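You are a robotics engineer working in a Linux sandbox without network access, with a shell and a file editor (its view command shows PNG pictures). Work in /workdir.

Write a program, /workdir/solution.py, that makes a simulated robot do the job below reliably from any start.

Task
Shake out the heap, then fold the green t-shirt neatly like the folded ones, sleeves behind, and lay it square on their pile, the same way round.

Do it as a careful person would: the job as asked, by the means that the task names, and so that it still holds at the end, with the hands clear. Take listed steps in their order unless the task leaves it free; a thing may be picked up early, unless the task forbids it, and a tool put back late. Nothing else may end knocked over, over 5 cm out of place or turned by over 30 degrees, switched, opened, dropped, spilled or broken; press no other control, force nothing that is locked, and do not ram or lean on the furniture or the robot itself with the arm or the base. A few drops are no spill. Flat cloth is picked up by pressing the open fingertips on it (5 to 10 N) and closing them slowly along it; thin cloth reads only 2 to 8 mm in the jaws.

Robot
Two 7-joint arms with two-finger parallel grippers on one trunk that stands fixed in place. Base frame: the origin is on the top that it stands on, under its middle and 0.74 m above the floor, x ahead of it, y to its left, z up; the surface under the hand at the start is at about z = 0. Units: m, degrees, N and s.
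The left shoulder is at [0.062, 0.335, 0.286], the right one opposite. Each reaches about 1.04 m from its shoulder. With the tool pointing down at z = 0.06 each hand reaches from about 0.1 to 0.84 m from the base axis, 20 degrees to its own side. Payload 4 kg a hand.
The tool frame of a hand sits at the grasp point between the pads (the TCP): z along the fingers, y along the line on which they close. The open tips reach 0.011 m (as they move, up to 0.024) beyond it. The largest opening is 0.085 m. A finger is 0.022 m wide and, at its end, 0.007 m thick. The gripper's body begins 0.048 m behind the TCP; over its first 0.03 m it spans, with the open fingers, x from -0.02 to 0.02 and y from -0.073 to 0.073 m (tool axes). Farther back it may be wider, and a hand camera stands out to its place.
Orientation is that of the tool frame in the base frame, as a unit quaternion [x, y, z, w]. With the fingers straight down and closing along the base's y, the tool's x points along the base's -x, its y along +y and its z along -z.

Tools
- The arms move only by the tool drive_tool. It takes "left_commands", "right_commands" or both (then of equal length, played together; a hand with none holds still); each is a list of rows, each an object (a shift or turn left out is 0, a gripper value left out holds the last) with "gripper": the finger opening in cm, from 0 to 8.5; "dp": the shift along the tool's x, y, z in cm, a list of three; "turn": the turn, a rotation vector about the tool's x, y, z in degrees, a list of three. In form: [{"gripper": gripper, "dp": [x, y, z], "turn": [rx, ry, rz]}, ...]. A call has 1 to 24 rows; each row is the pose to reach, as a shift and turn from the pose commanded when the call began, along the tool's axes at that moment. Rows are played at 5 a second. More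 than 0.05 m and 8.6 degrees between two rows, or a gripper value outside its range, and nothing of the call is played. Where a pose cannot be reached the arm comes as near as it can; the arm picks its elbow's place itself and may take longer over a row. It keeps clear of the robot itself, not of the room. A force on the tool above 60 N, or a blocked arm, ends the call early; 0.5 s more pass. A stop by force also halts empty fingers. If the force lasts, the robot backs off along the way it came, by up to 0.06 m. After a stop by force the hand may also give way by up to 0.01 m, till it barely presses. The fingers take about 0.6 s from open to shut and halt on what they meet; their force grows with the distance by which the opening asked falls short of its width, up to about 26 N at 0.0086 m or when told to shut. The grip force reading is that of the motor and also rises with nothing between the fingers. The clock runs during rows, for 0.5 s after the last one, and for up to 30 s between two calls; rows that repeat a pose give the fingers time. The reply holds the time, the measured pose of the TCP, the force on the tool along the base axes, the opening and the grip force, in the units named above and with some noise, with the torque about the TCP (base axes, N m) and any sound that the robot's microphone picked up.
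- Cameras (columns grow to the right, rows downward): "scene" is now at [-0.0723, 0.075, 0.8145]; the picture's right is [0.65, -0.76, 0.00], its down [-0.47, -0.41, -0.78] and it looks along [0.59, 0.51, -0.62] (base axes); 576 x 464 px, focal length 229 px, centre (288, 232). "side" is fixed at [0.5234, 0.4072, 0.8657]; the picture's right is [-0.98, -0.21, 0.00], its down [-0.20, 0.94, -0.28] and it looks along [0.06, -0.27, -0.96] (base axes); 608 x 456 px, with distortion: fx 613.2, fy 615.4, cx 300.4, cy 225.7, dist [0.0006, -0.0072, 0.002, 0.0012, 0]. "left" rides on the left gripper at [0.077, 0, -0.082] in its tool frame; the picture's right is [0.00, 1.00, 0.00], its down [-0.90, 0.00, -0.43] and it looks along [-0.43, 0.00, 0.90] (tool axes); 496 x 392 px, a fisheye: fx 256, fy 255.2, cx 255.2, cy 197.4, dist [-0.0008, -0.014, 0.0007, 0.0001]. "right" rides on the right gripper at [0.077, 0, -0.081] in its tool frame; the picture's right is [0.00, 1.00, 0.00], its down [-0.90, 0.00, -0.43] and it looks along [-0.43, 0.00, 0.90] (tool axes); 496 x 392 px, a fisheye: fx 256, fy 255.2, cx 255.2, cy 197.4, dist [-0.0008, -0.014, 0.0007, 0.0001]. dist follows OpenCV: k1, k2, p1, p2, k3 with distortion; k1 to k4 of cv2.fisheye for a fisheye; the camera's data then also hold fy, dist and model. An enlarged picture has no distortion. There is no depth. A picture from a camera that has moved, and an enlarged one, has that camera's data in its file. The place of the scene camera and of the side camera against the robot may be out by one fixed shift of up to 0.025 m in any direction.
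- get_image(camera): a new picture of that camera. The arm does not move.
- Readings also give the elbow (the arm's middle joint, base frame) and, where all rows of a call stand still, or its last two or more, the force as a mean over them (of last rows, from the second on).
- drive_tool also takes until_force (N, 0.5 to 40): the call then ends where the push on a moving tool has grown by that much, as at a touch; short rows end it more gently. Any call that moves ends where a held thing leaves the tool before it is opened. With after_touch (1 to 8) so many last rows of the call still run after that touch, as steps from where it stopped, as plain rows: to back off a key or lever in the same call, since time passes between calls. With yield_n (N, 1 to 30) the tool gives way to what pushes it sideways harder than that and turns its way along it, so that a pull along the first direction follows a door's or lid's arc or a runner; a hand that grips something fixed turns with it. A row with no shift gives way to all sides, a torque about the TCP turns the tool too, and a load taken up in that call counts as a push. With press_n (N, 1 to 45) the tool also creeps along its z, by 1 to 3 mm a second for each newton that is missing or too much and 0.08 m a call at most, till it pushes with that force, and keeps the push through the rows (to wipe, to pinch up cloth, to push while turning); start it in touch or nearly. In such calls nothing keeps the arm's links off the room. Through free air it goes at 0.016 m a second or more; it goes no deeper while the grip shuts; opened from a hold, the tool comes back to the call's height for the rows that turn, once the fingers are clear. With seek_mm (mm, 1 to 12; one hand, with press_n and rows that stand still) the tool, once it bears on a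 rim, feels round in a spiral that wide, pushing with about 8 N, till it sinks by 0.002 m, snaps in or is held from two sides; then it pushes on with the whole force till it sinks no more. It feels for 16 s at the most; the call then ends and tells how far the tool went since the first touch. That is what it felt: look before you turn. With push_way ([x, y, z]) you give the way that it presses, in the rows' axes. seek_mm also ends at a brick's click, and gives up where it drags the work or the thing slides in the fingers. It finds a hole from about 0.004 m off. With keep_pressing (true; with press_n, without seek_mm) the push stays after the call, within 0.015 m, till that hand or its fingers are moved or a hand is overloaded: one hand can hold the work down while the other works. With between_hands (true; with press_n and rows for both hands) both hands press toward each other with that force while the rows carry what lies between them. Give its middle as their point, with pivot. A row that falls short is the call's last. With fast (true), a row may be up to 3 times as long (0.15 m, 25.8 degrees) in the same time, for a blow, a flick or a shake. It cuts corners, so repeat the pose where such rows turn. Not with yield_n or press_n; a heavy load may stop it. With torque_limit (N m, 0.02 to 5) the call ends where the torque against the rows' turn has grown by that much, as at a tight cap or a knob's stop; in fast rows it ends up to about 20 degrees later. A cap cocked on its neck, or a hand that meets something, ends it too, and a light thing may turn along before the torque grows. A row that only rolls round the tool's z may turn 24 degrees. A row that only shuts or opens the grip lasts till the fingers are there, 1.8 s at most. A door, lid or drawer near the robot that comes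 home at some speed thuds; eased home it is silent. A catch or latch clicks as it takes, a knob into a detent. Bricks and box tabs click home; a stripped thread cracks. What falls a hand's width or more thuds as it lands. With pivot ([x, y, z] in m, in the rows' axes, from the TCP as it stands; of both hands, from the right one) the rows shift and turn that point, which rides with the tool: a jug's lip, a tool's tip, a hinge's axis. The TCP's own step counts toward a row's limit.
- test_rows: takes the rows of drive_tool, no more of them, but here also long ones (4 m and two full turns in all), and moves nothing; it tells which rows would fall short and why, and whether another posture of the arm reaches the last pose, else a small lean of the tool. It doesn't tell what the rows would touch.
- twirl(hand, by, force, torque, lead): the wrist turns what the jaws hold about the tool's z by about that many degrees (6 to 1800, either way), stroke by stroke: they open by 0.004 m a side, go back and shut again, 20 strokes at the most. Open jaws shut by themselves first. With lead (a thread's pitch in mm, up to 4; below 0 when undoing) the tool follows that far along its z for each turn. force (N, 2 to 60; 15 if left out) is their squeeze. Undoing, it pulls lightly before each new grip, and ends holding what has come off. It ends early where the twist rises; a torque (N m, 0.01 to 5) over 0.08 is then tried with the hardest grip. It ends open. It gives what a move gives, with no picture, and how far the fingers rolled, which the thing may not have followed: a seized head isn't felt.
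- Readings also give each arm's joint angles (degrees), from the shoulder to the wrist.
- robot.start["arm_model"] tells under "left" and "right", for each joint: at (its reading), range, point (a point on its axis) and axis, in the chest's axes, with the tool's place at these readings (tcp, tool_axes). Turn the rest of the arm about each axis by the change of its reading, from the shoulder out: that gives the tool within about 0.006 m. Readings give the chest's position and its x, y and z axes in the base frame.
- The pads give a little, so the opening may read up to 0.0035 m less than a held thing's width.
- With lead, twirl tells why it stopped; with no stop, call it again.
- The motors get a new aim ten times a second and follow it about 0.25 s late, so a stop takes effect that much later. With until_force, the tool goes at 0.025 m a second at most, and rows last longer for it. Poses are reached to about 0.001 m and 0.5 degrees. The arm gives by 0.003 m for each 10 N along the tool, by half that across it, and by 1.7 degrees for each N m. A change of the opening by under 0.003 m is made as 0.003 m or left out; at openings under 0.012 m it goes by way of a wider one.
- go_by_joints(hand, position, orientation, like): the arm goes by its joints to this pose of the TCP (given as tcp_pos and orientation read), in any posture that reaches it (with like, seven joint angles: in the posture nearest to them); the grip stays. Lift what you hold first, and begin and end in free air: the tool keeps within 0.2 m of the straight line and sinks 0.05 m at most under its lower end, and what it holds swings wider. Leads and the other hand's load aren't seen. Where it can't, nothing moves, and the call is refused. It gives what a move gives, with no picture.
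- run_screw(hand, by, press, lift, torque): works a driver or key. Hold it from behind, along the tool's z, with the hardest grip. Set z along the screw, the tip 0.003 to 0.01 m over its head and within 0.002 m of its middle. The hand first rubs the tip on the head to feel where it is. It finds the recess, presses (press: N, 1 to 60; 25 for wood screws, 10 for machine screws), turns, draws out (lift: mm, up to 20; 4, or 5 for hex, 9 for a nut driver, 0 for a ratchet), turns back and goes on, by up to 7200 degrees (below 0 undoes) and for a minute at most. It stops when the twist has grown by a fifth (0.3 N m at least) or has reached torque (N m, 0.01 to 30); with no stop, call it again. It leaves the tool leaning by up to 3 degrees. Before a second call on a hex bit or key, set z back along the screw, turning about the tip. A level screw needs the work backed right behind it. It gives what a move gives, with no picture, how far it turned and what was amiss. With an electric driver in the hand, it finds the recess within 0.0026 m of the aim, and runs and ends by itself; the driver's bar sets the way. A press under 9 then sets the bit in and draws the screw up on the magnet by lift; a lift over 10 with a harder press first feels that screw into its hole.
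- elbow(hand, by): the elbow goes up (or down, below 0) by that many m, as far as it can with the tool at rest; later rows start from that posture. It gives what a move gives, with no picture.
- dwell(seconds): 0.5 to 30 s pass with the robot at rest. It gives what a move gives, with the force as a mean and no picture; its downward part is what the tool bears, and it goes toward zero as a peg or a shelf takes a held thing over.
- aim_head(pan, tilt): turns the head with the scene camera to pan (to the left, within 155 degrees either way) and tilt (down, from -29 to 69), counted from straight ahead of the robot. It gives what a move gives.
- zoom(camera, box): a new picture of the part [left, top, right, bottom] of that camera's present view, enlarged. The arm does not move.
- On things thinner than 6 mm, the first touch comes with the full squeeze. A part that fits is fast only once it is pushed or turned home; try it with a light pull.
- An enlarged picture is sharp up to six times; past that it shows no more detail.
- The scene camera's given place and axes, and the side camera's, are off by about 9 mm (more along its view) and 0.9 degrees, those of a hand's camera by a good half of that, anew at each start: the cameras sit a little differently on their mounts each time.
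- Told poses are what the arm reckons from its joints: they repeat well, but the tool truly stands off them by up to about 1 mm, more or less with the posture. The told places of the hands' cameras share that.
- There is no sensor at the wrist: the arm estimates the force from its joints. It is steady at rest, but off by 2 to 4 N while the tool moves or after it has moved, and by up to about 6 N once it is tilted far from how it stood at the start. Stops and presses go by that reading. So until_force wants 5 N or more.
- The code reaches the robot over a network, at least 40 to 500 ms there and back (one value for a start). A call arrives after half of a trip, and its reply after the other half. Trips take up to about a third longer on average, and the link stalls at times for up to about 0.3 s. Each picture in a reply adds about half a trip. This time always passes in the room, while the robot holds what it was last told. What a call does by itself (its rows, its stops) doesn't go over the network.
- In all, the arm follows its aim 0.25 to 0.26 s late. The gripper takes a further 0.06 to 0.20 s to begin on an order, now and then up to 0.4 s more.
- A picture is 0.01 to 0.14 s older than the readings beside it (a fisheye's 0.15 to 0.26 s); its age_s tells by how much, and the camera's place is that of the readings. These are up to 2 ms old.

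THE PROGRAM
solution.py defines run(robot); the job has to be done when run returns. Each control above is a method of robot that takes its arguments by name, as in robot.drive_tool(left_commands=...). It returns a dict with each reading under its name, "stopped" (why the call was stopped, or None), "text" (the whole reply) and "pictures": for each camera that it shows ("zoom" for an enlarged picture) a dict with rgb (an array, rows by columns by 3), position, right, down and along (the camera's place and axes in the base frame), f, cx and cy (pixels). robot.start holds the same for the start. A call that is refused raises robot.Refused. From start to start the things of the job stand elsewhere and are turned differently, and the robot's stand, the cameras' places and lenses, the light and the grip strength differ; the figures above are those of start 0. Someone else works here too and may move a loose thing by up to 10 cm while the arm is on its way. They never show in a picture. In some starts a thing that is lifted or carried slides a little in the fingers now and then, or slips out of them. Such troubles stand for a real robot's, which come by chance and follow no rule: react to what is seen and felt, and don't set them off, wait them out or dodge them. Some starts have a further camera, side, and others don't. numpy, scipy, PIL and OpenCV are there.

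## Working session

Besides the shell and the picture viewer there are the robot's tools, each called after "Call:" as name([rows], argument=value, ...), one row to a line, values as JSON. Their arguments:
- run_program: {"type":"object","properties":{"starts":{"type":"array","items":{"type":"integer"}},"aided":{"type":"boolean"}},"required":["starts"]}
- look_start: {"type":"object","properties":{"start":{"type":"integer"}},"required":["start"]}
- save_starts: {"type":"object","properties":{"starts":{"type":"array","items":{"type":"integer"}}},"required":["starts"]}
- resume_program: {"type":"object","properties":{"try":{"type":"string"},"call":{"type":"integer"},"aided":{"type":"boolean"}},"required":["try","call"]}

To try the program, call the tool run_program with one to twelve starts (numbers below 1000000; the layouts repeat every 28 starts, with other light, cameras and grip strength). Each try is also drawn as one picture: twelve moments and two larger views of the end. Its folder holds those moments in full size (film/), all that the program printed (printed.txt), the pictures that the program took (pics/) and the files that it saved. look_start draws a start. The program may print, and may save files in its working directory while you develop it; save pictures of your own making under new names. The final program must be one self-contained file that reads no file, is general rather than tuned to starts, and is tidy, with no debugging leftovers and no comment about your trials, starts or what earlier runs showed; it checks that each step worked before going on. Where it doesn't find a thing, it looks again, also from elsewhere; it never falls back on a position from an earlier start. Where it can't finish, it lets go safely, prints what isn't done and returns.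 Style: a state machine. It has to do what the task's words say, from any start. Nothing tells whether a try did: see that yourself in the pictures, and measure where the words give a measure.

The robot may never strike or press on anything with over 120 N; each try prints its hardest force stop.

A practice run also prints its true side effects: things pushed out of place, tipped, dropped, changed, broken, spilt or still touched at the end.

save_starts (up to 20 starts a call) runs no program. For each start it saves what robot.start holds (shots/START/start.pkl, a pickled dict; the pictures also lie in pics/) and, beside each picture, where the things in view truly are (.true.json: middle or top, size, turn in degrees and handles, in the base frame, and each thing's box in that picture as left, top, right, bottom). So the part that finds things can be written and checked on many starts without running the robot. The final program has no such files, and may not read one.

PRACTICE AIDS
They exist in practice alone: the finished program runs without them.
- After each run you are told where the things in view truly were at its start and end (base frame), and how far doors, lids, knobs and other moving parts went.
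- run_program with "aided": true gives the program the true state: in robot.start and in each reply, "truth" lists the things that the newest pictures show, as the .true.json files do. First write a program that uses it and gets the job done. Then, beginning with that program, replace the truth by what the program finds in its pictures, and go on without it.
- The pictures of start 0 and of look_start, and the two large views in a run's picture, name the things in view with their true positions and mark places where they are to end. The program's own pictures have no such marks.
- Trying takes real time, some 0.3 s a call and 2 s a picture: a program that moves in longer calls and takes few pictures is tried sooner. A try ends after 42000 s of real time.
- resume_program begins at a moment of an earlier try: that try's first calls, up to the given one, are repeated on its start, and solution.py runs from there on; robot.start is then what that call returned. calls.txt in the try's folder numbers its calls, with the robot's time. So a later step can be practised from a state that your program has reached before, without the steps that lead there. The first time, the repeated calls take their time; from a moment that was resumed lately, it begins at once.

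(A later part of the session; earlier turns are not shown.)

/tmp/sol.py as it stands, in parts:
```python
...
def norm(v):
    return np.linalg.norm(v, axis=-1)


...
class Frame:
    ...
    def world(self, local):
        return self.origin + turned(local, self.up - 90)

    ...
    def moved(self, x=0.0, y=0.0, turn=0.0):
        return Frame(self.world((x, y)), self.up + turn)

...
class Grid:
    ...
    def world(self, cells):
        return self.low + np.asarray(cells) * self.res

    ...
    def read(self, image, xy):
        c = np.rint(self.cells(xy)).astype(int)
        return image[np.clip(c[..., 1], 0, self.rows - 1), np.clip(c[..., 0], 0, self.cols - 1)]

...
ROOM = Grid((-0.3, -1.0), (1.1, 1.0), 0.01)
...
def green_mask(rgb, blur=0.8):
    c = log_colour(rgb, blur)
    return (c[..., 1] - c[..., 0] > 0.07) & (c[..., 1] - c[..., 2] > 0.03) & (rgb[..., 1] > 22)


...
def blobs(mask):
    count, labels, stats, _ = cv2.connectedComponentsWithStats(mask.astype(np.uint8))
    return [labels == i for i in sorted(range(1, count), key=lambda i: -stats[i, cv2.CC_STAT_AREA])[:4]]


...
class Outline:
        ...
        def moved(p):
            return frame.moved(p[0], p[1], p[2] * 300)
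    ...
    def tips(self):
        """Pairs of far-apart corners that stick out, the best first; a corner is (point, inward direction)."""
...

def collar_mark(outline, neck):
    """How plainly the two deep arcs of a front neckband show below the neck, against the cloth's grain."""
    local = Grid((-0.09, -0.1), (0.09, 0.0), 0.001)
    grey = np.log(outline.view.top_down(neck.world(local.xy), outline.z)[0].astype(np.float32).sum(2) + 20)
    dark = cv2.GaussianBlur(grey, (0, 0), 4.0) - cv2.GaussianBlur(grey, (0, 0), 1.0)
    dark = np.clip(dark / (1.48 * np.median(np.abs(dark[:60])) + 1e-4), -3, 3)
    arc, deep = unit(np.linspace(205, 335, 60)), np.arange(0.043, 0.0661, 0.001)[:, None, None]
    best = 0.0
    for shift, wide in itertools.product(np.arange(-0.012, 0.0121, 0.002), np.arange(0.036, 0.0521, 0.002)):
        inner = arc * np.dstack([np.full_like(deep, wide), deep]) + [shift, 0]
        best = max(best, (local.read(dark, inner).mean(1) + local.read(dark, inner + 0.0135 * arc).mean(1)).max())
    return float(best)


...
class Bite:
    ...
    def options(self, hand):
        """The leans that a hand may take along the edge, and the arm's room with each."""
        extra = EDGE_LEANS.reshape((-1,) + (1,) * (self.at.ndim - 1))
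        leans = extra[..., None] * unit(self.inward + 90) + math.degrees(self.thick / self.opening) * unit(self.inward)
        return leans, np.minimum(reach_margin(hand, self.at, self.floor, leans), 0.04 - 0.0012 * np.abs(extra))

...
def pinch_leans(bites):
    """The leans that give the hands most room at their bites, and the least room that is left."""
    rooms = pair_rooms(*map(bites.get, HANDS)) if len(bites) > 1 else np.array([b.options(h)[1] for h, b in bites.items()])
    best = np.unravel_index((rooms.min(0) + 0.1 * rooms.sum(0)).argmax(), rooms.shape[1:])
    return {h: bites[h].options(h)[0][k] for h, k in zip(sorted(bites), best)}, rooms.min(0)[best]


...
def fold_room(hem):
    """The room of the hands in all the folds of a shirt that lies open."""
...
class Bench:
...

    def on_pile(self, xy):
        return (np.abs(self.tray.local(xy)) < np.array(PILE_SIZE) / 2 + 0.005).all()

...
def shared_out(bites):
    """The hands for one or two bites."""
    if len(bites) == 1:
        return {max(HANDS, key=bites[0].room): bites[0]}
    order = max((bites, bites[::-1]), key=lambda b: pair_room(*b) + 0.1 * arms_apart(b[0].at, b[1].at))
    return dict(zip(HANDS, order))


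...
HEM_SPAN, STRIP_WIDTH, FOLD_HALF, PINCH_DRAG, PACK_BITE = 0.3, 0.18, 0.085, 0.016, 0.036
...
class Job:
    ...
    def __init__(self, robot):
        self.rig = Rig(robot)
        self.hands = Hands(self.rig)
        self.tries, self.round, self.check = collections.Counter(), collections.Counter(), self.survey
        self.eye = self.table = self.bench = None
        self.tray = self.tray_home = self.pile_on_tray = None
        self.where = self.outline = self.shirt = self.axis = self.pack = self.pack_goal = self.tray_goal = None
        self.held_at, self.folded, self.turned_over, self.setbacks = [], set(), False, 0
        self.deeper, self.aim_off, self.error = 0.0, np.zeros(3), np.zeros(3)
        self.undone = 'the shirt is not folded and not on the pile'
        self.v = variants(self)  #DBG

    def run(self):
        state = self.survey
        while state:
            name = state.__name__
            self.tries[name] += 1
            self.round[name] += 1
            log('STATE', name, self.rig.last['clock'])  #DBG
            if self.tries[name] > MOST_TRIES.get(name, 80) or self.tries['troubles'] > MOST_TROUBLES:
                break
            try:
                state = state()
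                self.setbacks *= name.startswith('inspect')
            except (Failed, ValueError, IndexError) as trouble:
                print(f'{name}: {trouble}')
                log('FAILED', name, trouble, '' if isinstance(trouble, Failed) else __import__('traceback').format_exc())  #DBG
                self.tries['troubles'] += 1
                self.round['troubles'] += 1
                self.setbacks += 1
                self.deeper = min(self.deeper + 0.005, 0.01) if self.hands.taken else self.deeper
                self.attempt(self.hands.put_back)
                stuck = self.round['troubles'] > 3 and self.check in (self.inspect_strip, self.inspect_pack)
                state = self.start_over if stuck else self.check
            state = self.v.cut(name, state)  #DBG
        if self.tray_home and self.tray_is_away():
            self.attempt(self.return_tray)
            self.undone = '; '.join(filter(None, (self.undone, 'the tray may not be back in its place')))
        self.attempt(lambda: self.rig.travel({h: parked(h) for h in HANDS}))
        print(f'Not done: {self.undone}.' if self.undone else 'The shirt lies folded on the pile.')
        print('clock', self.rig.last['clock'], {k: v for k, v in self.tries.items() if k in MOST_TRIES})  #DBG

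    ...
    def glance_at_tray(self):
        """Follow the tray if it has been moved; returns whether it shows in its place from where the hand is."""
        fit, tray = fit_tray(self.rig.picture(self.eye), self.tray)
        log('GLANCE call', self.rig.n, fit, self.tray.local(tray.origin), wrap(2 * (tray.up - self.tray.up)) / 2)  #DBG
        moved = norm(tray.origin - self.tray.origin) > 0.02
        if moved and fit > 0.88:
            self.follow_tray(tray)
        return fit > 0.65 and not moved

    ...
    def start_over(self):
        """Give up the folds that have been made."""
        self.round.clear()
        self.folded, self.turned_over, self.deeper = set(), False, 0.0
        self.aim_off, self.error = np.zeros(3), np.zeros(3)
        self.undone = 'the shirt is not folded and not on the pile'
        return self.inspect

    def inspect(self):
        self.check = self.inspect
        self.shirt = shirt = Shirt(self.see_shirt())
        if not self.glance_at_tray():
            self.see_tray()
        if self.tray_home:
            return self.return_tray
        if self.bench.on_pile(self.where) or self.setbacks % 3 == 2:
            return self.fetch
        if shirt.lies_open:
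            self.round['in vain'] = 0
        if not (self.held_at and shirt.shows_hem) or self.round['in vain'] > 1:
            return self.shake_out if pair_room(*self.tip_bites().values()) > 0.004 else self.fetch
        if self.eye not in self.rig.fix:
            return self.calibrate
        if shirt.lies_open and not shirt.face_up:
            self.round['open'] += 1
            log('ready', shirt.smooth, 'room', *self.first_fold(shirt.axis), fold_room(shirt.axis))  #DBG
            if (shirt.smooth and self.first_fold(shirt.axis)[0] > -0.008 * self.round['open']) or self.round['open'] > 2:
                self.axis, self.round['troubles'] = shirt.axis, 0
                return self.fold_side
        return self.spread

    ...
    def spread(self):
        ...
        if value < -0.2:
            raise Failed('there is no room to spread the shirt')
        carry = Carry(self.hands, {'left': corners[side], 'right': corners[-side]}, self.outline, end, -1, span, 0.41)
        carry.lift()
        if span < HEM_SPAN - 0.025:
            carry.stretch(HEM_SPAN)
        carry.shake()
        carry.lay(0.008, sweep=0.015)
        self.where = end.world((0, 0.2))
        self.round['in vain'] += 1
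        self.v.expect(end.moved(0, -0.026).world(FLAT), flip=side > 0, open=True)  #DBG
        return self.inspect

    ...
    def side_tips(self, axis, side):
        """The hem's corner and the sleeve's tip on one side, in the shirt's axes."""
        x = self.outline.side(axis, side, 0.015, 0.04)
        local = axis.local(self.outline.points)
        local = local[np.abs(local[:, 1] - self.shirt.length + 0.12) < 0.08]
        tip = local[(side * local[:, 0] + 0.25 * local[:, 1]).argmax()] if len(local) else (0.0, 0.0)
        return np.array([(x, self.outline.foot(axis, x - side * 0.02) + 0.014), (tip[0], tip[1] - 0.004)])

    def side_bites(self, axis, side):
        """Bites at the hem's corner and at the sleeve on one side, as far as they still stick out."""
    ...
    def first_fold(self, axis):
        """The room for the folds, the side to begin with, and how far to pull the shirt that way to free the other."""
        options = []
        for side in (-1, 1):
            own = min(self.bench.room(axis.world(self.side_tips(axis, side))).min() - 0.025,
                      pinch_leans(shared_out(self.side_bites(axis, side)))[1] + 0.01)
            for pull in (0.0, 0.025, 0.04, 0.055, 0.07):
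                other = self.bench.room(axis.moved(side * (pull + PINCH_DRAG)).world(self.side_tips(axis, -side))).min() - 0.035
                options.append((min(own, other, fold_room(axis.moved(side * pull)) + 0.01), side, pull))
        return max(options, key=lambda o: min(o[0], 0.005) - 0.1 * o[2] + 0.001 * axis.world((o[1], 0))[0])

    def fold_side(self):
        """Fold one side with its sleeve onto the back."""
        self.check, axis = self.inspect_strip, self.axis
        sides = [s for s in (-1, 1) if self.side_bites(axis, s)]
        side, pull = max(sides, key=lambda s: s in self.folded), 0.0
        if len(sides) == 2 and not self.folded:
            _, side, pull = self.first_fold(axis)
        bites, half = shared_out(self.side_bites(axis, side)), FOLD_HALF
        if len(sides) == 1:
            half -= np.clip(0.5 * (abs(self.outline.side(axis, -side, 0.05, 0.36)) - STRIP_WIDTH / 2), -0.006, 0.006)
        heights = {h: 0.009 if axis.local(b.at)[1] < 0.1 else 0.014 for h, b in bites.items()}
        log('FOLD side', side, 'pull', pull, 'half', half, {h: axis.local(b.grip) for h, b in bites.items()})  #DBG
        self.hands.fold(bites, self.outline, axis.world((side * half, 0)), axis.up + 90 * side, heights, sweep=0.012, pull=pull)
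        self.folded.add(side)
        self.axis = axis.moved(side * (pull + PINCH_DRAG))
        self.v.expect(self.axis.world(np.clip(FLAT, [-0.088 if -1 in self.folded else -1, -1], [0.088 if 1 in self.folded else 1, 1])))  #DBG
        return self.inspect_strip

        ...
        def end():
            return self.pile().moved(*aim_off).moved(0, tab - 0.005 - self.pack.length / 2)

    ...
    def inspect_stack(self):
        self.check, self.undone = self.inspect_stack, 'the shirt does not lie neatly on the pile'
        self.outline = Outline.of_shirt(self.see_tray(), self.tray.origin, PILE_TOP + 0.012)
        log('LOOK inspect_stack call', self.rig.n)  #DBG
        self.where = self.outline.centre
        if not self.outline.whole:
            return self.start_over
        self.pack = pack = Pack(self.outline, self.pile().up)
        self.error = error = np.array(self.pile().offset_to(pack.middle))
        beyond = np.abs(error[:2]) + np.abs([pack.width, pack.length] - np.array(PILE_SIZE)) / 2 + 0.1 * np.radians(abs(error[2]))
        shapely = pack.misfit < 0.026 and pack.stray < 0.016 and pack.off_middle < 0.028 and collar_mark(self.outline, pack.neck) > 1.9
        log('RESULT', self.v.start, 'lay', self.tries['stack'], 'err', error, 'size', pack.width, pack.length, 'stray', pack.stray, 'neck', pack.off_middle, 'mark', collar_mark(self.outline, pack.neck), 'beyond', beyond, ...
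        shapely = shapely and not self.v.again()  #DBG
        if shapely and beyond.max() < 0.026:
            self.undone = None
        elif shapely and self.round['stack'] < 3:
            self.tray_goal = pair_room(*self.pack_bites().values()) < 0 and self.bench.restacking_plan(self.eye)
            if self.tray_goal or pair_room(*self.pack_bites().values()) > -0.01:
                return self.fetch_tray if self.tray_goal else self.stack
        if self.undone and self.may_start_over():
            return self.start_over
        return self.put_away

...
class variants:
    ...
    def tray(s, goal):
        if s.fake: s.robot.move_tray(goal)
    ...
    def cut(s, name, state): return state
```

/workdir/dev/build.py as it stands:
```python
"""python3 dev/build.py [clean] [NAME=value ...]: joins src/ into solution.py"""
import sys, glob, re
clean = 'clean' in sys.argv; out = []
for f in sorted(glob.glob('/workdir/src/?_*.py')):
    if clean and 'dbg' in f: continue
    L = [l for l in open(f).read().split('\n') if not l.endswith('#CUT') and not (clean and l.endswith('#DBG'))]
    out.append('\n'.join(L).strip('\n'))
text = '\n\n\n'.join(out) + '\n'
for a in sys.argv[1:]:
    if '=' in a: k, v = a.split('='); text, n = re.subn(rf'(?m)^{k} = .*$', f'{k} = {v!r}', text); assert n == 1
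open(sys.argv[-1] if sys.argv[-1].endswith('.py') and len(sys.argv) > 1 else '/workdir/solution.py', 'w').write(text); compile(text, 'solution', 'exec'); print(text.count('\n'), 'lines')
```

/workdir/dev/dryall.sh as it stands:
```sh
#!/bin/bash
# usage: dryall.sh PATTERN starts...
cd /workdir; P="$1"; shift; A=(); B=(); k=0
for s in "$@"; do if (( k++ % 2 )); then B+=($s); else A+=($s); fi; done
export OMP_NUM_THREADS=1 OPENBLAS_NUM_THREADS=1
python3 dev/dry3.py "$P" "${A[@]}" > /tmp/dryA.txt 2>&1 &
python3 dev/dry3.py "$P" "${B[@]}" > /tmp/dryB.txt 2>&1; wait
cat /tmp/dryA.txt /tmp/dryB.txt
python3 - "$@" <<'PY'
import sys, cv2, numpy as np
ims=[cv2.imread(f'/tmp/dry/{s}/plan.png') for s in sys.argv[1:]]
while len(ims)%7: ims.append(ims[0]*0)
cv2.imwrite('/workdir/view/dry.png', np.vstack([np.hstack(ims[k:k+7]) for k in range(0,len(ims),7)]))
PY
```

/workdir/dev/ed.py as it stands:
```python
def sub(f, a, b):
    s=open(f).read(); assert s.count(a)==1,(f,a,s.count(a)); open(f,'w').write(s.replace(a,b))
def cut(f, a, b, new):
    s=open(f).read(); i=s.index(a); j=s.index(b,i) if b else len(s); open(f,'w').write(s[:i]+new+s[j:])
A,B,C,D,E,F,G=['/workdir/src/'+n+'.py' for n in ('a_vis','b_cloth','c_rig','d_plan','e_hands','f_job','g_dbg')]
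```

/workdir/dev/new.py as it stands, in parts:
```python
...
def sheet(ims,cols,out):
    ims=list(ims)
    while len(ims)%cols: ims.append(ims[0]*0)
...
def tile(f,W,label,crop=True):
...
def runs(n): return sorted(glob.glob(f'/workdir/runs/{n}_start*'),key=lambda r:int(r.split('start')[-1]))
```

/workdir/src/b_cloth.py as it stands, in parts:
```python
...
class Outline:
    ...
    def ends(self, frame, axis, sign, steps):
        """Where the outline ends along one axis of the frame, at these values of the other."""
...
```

```bash
cd /workdir && python3 - <<'E'
import sys; sys.path.insert(0,'dev')
from ed import *
sub(B,"def collar_mark(outline, neck):","def collar_mark(outline, neck, least_depth=0.043):")
sub(B,"np.arange(0.043, 0.0661, 0.001)","np.arange(least_depth, 0.0661, 0.001)")
sub(F,"""        shapely = pack.misfit < 0.026 and pack.stray < 0.016 and pack.off_middle < 0.028 and collar_mark(self.outline, pack.neck) > 1.9
""","""        face_up = collar_mark(self.outline, pack.neck, 0.034) > 1.9
        shapely = face_up and pack.misfit < 0.026 and pack.stray < 0.016 and pack.off_middle < 0.028
""")
sub(F,"'mark', collar_mark(self.outline, pack.neck), 'beyond'","'mark', collar_mark(self.outline, pack.neck, 0.034), 'beyond'")
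sub(F,"moved = norm(tray.origin - self.tray.origin) > 0.02\n","moved = norm(tray.origin - self.tray.origin) > 0.025\n")
E
python3 dev/build.py /tmp/sol.py && dev/dryall.sh 'FAILED|Not done|lies folded|!!!|PLAN (sh|fi|sw)|ready|FOLD' 22 7 16 18 27 20 23 0 2>&1 | cut -c1-170 | tail -100
```

```text
1683 lines
    state = state()
  File "/tmp/sol.py", line 1636, in inspect_stack
    face_up = collar_mark(self.outline, pack.neck, 0.034) > 1.9
              ~~~~~~~~~~~^^^^^^^^^^^^^^^^^^^^^^^^^^^^^^^^
TypeError: Fake3.__init__.<locals>.<lambda>() takes 2 positional arguments but 3 were given
cpu 29.2 
PLAN shake 0.063 [0.32  0.255] -60.0
PLAN final 0.026 [ 0.26  -0.045] 55.0 side 1 span 0.298 rooms [0.021 0.009] 0.009 [ 0.008 -0.011]
ready True room 0.0 -1 0.025 0.006
FOLD side -1 pull 0.025 half 0.085 {'left': array([-0.214,  0.322]), 'right': array([-0.137,  0.017])}
FOLD side 1 pull 0.0 half 0.084 {'left': array([0.213, 0.32 ]), 'right': array([0.134, 0.016])}
== start 7
Traceback (most recent call last):
  File "/workdir/dev/dry3.py", line 77, in <module>
    try: S.run(f)
         ~~~~~^^^
  File "/tmp/sol.py", line 1669, in run
    Job(robot).run()
    ~~~~~~~~~~~~~~^^
  File "/tmp/sol.py", line 1244, in run
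    state = state()
  File "/tmp/sol.py", line 1636, in inspect_stack
    face_up = collar_mark(self.outline, pack.neck, 0.034) > 1.9
              ~~~~~~~~~~~^^^^^^^^^^^^^^^^^^^^^^^^^^^^^^^^
TypeError: Fake3.__init__.<locals>.<lambda>() takes 2 positional arguments but 3 were given
cpu 27.4 
PLAN shake 0.057 [ 0.23  -0.165] 0.0
PLAN final 0.037 [ 0.185 -0.015] -35.0 side 1 span 0.298 rooms [0.014 0.015] 0.011 [ 0.02  -0.059]
ready True room 0.009 1 0.025 0.01
FOLD side 1 pull 0.025 half 0.085 {'left': array([0.138, 0.016]), 'right': array([0.213, 0.32 ])}
FOLD side -1 pull 0.0 half 0.085 {'left': array([-0.134,  0.017]), 'right': array([-0.211,  0.323])}
== start 18
Traceback (most recent call last):
  File "/workdir/dev/dry3.py", line 77, in <module>
    try: S.run(f)
         ~~~~~^^^
  File "/tmp/sol.py", line 1669, in run
    Job(robot).run()
    ~~~~~~~~~~~~~~^^
  File "/tmp/sol.py", line 1244, in run
    state = state()
  File "/tmp/sol.py", line 1636, in inspect_stack
    face_up = collar_mark(self.outline, pack.neck, 0.034) > 1.9
              ~~~~~~~~~~~^^^^^^^^^^^^^^^^^^^^^^^^^^^^^^^^
TypeError: Fake3.__init__.<locals>.<lambda>() takes 2 positional arguments but 3 were given
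cpu 35.2 ('!!! REACH', 17, ('right', [0.064, -0.114, 0.059], 0.238))
PLAN shake 0.012 [ 0.26  -0.255] 60.0
PLAN final -0.011 [ 0.185 -0.03 ] -35.0 side 1 span 0.298 rooms [ 0.015 -0.005] 0.005 [ 0.018 -0.069]
PLAN swap -0.063 [ 0.2   -0.045] -55.0 side -1 span 0.301 rooms [-0.003 -0.035] 0.011 [0.01  0.001]
PLAN final -0.011 [ 0.185 -0.03 ] -35.0 side 1 span 0.301 rooms [ 0.015 -0.005] 0.005 [ 0.018 -0.069]
!!! APART -0.016 [0.07, -0.11, 0.02] [0.31, 0.06, 0.02] STATE spread 148.5
ready True room -0.02 -1 0.0 0.006
PLAN final -0.012 [ 0.185 -0.03 ] -35.0 side -1 span 0.301 rooms [ 0.005 -0.005] 0.005 [ 0.018 -0.069]
ready True room -0.02 -1 0.0 0.006
PLAN final -0.012 [ 0.185 -0.03 ] -35.0 side -1 span 0.301 rooms [ 0.005 -0.005] 0.005 [ 0.018 -0.069]
ready True room -0.02 -1 0.0 0.006
FOLD side -1 pull 0.0 half 0.085 {'left': array([-0.137,  0.017]), 'right': array([-0.198,  0.333])}
FOLD side 1 pull 0.0 half 0.085 {'left': array([0.134, 0.016]), 'right': array([0.21, 0.32])}
== start 20
Traceback (most recent call last):
  File "/workdir/dev/dry3.py", line 77, in <module>
    try: S.run(f)
         ~~~~~^^^
  File "/tmp/sol.py", line 1669, in run
    Job(robot).run()
    ~~~~~~~~~~~~~~^^
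  File "/tmp/sol.py", line 1244, in run
    state = state()
  File "/tmp/sol.py", line 1636, in inspect_stack
    face_up = collar_mark(self.outline, pack.neck, 0.034) > 1.9
              ~~~~~~~~~~~^^^^^^^^^^^^^^^^^^^^^^^^^^^^^^^^
TypeError: Fake3.__init__.<locals>.<lambda>() takes 2 positional arguments but 3 were given
cpu 34.0 
PLAN shake 0.064 [0.29 0.24] -60.0
PLAN final 0.026 [ 0.26 -0.03] 55.0 side 1 span 0.299 rooms [0.012 0.005] 0.014 [ 0.011 -0.005]
ready True room 0.007 -1 0.025 0.01
FOLD side -1 pull 0.025 half 0.085 {'left': array([-0.213,  0.323]), 'right': array([-0.137,  0.017])}
FOLD side 1 pull 0.0 half 0.084 {'left': array([0.211, 0.32 ]), 'right': array([0.134, 0.016])}
== start 0
Traceback (most recent call last):
  File "/workdir/dev/dry3.py", line 77, in <module>
    try: S.run(f)
         ~~~~~^^^
  File "/tmp/sol.py", line 1669, in run
    Job(robot).run()
    ~~~~~~~~~~~~~~^^
  File "/tmp/sol.py", line 1244, in run
    state = state()
  File "/tmp/sol.py", line 1636, in inspect_stack
    face_up = collar_mark(self.outline, pack.neck, 0.034) > 1.9
              ~~~~~~~~~~~^^^^^^^^^^^^^^^^^^^^^^^^^^^^^^^^
TypeError: Fake3.__init__.<locals>.<lambda>() takes 2 positional arguments but 3 were given
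cpu 38.0 
PLAN shake 0.075 [0.2  0.09] -10.0
PLAN final 0.071 [ 0.23  -0.015] 30.0 side 1 span 0.3 rooms [0.049 0.031] 0.026 [ 0.033 -0.105]
PLAN swap 0.068 [0.32  0.135] -65.0 side -1 span 0.3 rooms [ 0.023 -0.017] 0.006 [0.04  0.029]
PLAN final 0.071 [ 0.23  -0.015] 30.0 side 1 span 0.301 rooms [0.049 0.031] 0.026 [ 0.033 -0.105]
ready True room 0.012 1 0.0 0.022
FOLD side 1 pull 0.0 half 0.085 {'left': array([0.214, 0.322]), 'right': array([0.137, 0.016])}
FOLD side -1 pull 0.0 half 0.084 {'left': array([-0.21,  0.32]), 'right': array([-0.134,  0.016])}
```

```bash
cd /workdir && grep -n "collar_mark" dev/dry3.py && sed -i -E 's/collar_mark ?= ?lambda ([a-z]+), ?([a-z]+):/collar_mark=lambda \1,\2,*_:/' dev/dry3.py && grep -n "collar_mark" dev/dry3.py | cut -c1-200; python3 - <<'E'
import sys; sys.path.insert(0,'dev')
from ed import *
sub(D,'''    def on_pile(self, xy):''','''    def finger_room(self, xy, held=False):
        """The room to pinch an edge at these places, or to hold it there."""
        room = np.minimum(self.off_feet - 0.02, self.off_tray - 0.035)
        return ROOM.read(room if held else np.minimum(room, self.on_table - 0.015), xy).min()

    def on_pile(self, xy):''')
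cut(F,"        options = []\n        for side in (-1, 1):\n            own","    def fold_side(self):",'''        options, tips = [], {side: self.side_tips(axis, side) for side in (-1, 1)}
        for side, pull in itertools.product(tips, (0.0, 0.025, 0.04, 0.055, 0.07)):
            pulled = axis.moved(side * pull)
            rooms = [min(self.bench.finger_room(axis.world(tips[side])), self.bench.finger_room(pulled.world(tips[side]), held=True)),
                     self.bench.finger_room(pulled.moved(side * PINCH_DRAG).world(tips[-side])),
                     2 * min(pinch_leans(shared_out(self.side_bites(axis, side)))[1], fold_room(pulled)) + 0.005]
            options.append((np.minimum(rooms, 0.003).sum() - 0.1 * pull + 0.001 * axis.world((side, 0))[0], min(rooms), side, pull))
        return max(options)[1:]

''')
sub(F,"""            if (shirt.smooth and self.first_fold(shirt.axis)[0] > -0.008 * self.round['open']) or self.round['open'] > 2:
""","""            if (shirt.smooth and (self.well_placed or self.first_fold(shirt.axis)[0] > -0.005)) or self.round['open'] > 2:
""")
sub(F,"""        self.where = end.world((0, 0.2))
        self.round['in vain'] += 1
""","""        self.where, self.well_placed = end.world((0, 0.2)), final
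        self.round['in vain'] += 1
""")
sub(F,"""                self.setbacks += 1
""","""                self.setbacks, self.well_placed = self.setbacks + 1, False
""")
sub(F,"self.held_at, self.folded, self.turned_over, self.setbacks = [], set(), False, 0","self.held_at, self.folded, self.turned_over, self.well_placed, self.setbacks = [], set(), False, False, 0")
sub(F,"self.folded, self.turned_over, self.deeper = set(), False, 0.0","self.folded, self.turned_over, self.well_placed, self.deeper = set(), False, False, 0.0")
E
python3 dev/build.py /tmp/sol.py && dev/dryall.sh 'FAILED|!!!|PLAN (sh|fi|sw)|ready|FOLD' 22 7 16 18 27 20 23 21 2>&1 | cut -c1-150 | tail -100
```

```text
24:        S.collar_mark = lambda view, neck: 2.2 if s.face_up else 0.9
24:        S.collar_mark=lambda view,neck,*_: 2.2 if s.face_up else 0.9
1688 lines
== start 22
The shirt lies folded on the pile.
clock 319.9 {'survey': 1, 'shake_out': 1, 'spread': 1, 'fold_side': 2, 'fold_hem': 1, 'draw_pack': 1, 'fetch_tray': 1, 'stack': 1, 'return_tray': 1}
cpu 32.8 
PLAN shake 0.057 [0.305 0.255] -45.0
PLAN final -0.015 [ 0.26 -0.03] 60.0 side 1 span 0.3 rooms [ 0.01  -0.005] 0.004 [0.003 0.003]
ready True room -0.02 1 0.07 0.001
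FOLD side 1 pull 0.07 half 0.085 {'left': array([0.189, 0.331]), 'right': array([0.117, 0.026])}
FOLD side -1 pull 0.0 half 0.084 {'left': array([-0.21 ,  0.322]), 'right': array([-0.134,  0.017])}
== start 16
The shirt lies folded on the pile.
clock 312.1 {'survey': 1, 'shake_out': 1, 'spread': 1, 'fold_side': 2, 'fold_hem': 1, 'draw_pack': 1, 'fetch_tray': 1, 'stack': 1, 'return_tray': 1}
cpu 27.5 ('!!! REACH', 5, ('right', [0.166, -0.178, 0.032], 0.245))
PLAN shake 0.046 [0.155 0.045] -15.0
PLAN final -0.009 [0.215 0.18 ] -60.0 side 1 span 0.3 rooms [0.005 0.003] -0.001 [ 0.02  -0.014]
ready True room -0.003 1 0.0 -0.004
FOLD side 1 pull 0.0 half 0.085 {'left': array([0.137, 0.017]), 'right': array([0.199, 0.322])}
FOLD side -1 pull 0.0 half 0.084 {'left': array([-0.134,  0.017]), 'right': array([-0.211,  0.321])}
== start 27
The shirt lies folded on the pile.
clock 389.6 {'survey': 1, 'shake_out': 1, 'spread': 3, 'fold_side': 2, 'fold_hem': 1, 'draw_pack': 1, 'fetch_tray': 1, 'stack': 1, 'return_tray': 1}
cpu 37.7 
PLAN shake 0.066 [0.215 0.045] -30.0
PLAN final 0.021 [0.23 0.18] -60.0 side 1 span 0.298 rooms [0.014 0.003] 0.01 [ 0.028 -0.014]
PLAN swap 0.038 [0.275 0.105] -70.0 side -1 span 0.3 rooms [ 0.007 -0.023] -0.035 [0.024 0.024]
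PLAN final 0.021 [0.23 0.18] -60.0 side 1 span 0.301 rooms [0.014 0.003] 0.01 [ 0.028 -0.014]
ready True room 0.002 -1 0.0 0.008
FOLD side -1 pull 0.0 half 0.085 {'left': array([-0.127,  0.016]), 'right': array([-0.214,  0.331])}
FOLD side 1 pull 0.0 half 0.084 {'left': array([0.134, 0.016]), 'right': array([0.211, 0.322])}
== start 23
The shirt lies folded on the pile.
clock 336.3 {'survey': 1, 'fetch': 1, 'shake_out': 1, 'spread': 1, 'fold_side': 2, 'fold_hem': 1, 'draw_pack': 1, 'fetch_tray': 1, 'stack': 1, 'return
cpu 31.7 
PLAN shake 0.063 [0.32  0.255] -60.0
PLAN final 0.026 [ 0.26  -0.045] 55.0 side 1 span 0.298 rooms [0.021 0.009] 0.009 [ 0.008 -0.011]
ready True room -0.004 -1 0.0 0.006
FOLD side -1 pull 0.0 half 0.085 {'left': array([-0.214,  0.322]), 'right': array([-0.137,  0.017])}
FOLD side 1 pull 0.0 half 0.084 {'left': array([0.211, 0.322]), 'right': array([0.134, 0.016])}
== start 7
The shirt lies folded on the pile.
clock 283.9 {'survey': 1, 'shake_out': 1, 'spread': 1, 'fold_side': 2, 'fold_hem': 1, 'fetch_tray': 1, 'stack': 1, 'return_tray': 1}
cpu 27.8 
PLAN shake 0.057 [ 0.23  -0.165] 0.0
PLAN final 0.037 [ 0.185 -0.015] -35.0 side 1 span 0.298 rooms [0.014 0.015] 0.011 [ 0.02  -0.059]
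ready True room 0.004 1 0.025 0.01
FOLD side 1 pull 0.025 half 0.085 {'left': array([0.138, 0.016]), 'right': array([0.213, 0.32 ])}
FOLD side -1 pull 0.0 half 0.085 {'left': array([-0.134,  0.017]), 'right': array([-0.211,  0.323])}
== start 18
The shirt lies folded on the pile.
clock 358.1 {'survey': 1, 'shake_out': 1, 'spread': 3, 'fold_side': 2, 'fold_hem': 1, 'fetch_tray': 1, 'stack': 1, 'return_tray': 1}
cpu 30.7 ('!!! REACH', 13, ('right', [0.064, -0.114, 0.059], 0.238))
PLAN shake 0.012 [ 0.26  -0.255] 60.0
PLAN final -0.011 [ 0.185 -0.03 ] -35.0 side 1 span 0.298 rooms [ 0.015 -0.005] 0.005 [ 0.018 -0.069]
PLAN swap -0.063 [ 0.2   -0.045] -55.0 side -1 span 0.301 rooms [-0.003 -0.035] 0.011 [0.01  0.001]
PLAN final -0.011 [ 0.185 -0.03 ] -35.0 side 1 span 0.301 rooms [ 0.015 -0.005] 0.005 [ 0.018 -0.069]
!!! APART -0.016 [0.07, -0.11, 0.02] [0.31, 0.06, 0.02] STATE spread 148.5
ready True room -0.01 1 0.0 0.006
FOLD side 1 pull 0.0 half 0.085 {'left': array([0.138, 0.016]), 'right': array([0.199, 0.312])}
FOLD side -1 pull 0.0 half 0.084 {'left': array([-0.134,  0.017]), 'right': array([-0.207,  0.332])}
== start 20
The shirt lies folded on the pile.
clock 346.3 {'survey': 1, 'fetch': 1, 'shake_out': 1, 'spread': 1, 'fold_side': 2, 'fold_hem': 1, 'draw_pack': 1, 'fetch_tray': 1, 'stack': 1, 'return
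cpu 34.9 
PLAN shake 0.064 [0.29 0.24] -60.0
PLAN final 0.026 [ 0.26 -0.03] 55.0 side 1 span 0.299 rooms [0.012 0.005] 0.014 [ 0.011 -0.005]
ready True room 0.002 -1 0.0 0.01
FOLD side -1 pull 0.0 half 0.085 {'left': array([-0.213,  0.323]), 'right': array([-0.137,  0.017])}
FOLD side 1 pull 0.0 half 0.084 {'left': array([0.212, 0.321]), 'right': array([0.134, 0.016])}
== start 21
The shirt lies folded on the pile.
clock 358.3 {'survey': 1, 'shake_out': 1, 'spread': 3, 'fold_side': 2, 'fold_hem': 1, 'fetch_tray': 1, 'stack': 1, 'return_tray': 1}
cpu 30.8 ('!!! REACH', 8, ('right', [0.079, -0.1, 0.059], 0.241))
PLAN shake 0.044 [ 0.305 -0.255] 55.0
PLAN final 0.021 [ 0.2  -0.03] -35.0 side 1 span 0.299 rooms [0.017 0.005] 0.008 [ 0.018 -0.076]
PLAN swap -0.032 [ 0.215 -0.03 ] -55.0 side -1 span 0.301 rooms [ 0.001 -0.015] 0.011 [0.007 0.002]
PLAN final 0.021 [ 0.2  -0.03] -35.0 side 1 span 0.3 rooms [0.017 0.005] 0.008 [ 0.018 -0.076]
!!! APART -0.023 [0.09, -0.1, 0.07] [0.34, 0.05, 0.07] STATE spread 148.1
ready True room -0.01 1 0.0 0.009
FOLD side 1 pull 0.0 half 0.085 {'left': array([0.138, 0.016]), 'right': array([0.214, 0.313])}
FOLD side -1 pull 0.0 half 0.084 {'left': array([-0.134,  0.017]), 'right': array([-0.21 ,  0.334])}
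```

View /workdir/view/dry.png

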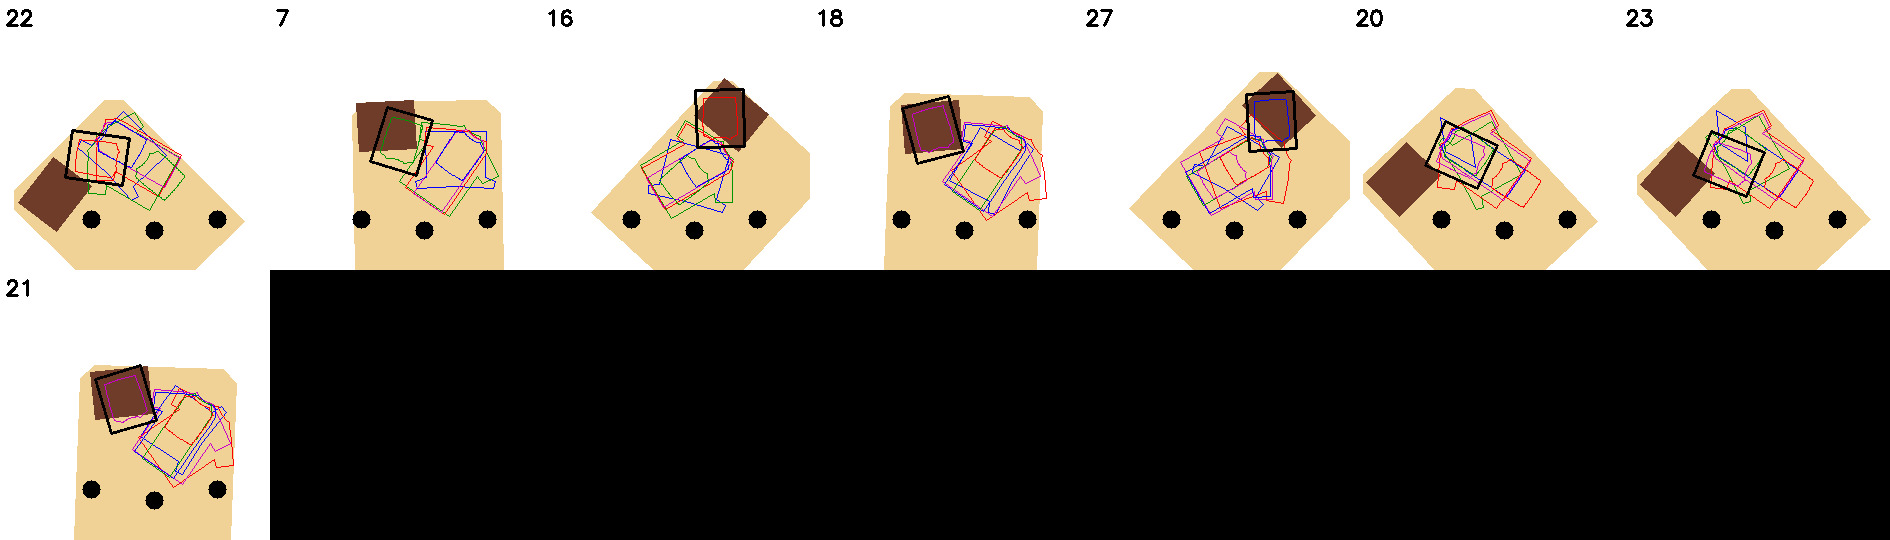

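```bash
cd /workdir && cat > dev/ends.py <<'E'
from new import *
# usage: ends.py RUN : the two large end views of each try, cropped round the green shirt
ims=[]
for run in runs(sys.argv[1]):
    s=run.split('start')[-1]; fs=sorted(glob.glob(run+'/film/*'))
    best=None
    for f in fs[-3:]:
        if not f.endswith('png'): continue
        im=cv2.imread(f)[:,:,::-1].copy(); b=blobs(green_mask(im))
        if b and (best is None or b[0].sum()>best[0]): best=(b[0].sum(),f)
    ims.append(tile(best[1],300,s))
sheet(ims,6,'/workdir/view/a.jpg')
E
ls runs/014_start107/film; python3 dev/ends.py 014
```

```text
00_0s.png
01_11s.png
02_37s.png
03_80s.png
04_106s.png
05_158s.png
06_199s.png
07_255s.png
08_340s.png
09_428s.png
10_504s.png
11_625s.png
```

View /workdir/view/a.jpg

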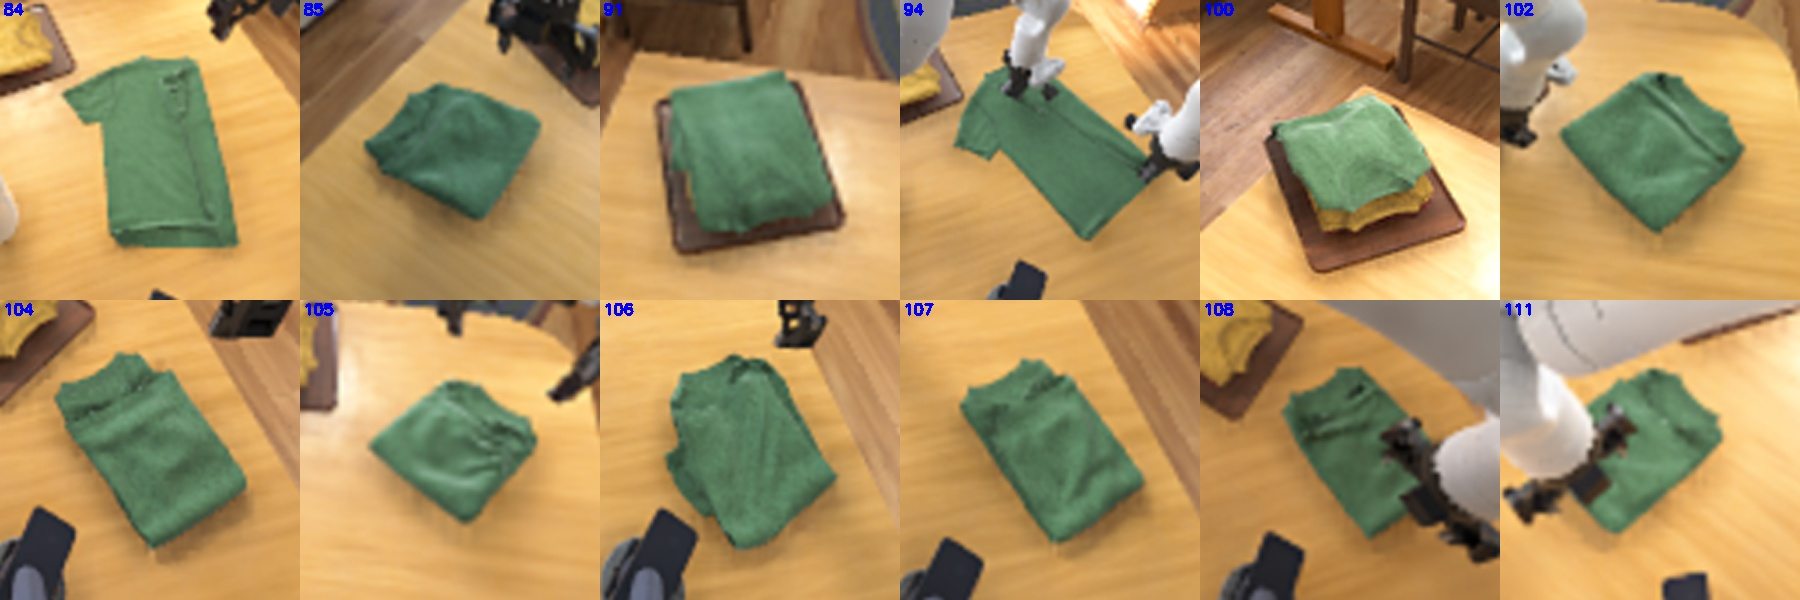

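```bash
cd /workdir && cat > dev/ends.py <<'E'
from new import *
# usage: ends.py RUN : the last frame of each try, cropped round the green shirt
ims=[]
for run in runs(sys.argv[1]):
    s=run.split('start')[-1]; ims.append(tile(sorted(glob.glob(run+'/film/*'))[-1],300,s))
sheet(ims,6,'/workdir/view/a.jpg')
E
python3 dev/ends.py 014
```

```text
(no output)
```

View /workdir/view/a.jpg

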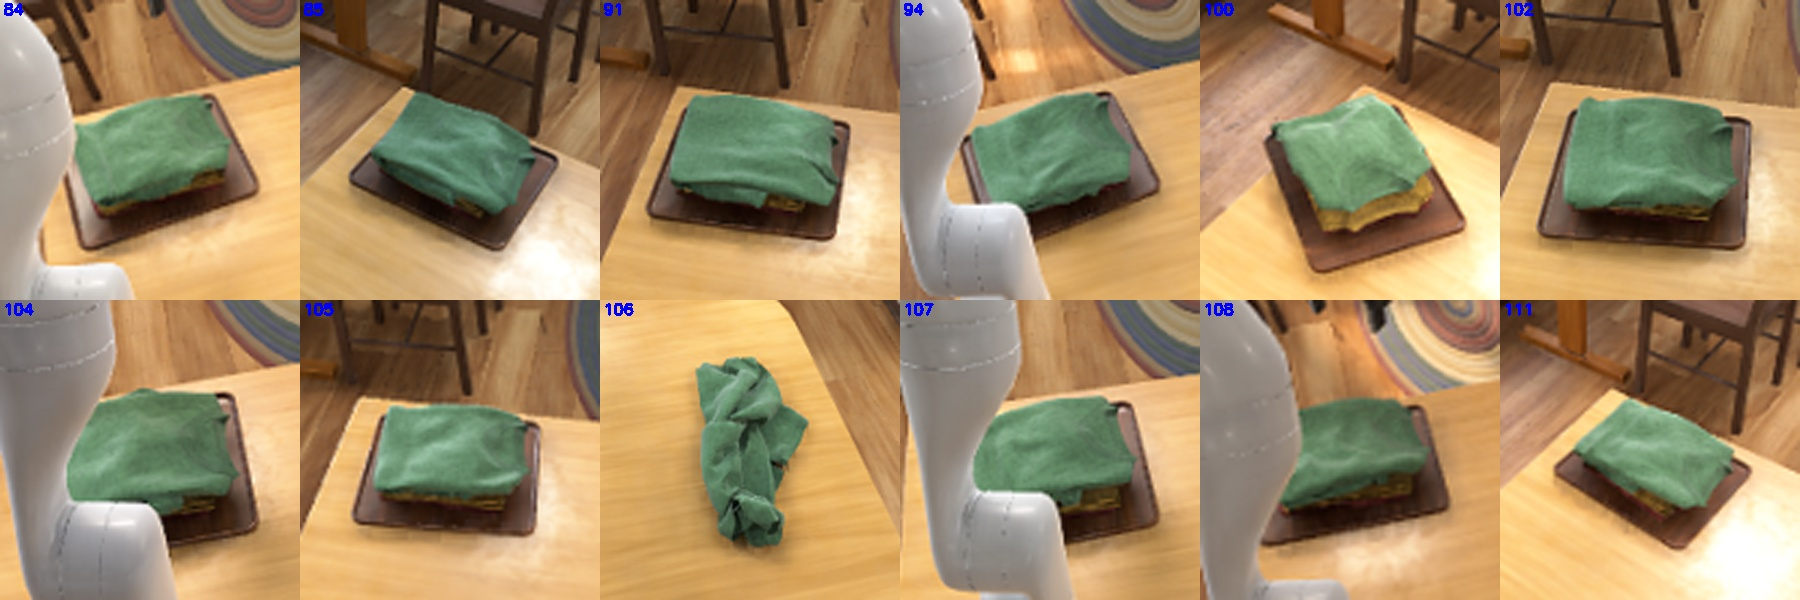

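```bash
cd /workdir && python3 dev/build.py && wc -l solution.py src/*.py && ls runs | tail -15
```

```text
1688 lines
  1688 solution.py
   238 src/a_vis.py
   255 src/b_cloth.py
   245 src/c_rig.py
   254 src/d_plan.py
   212 src/e_hands.py
   465 src/f_job.py
    13 src/g_dbg.py
  3370 total
013_start73
013_start74
013_start78
014_start100
014_start102
014_start104
014_start105
014_start106
014_start107
014_start108
014_start111
014_start84
014_start85
014_start91
014_start94
```

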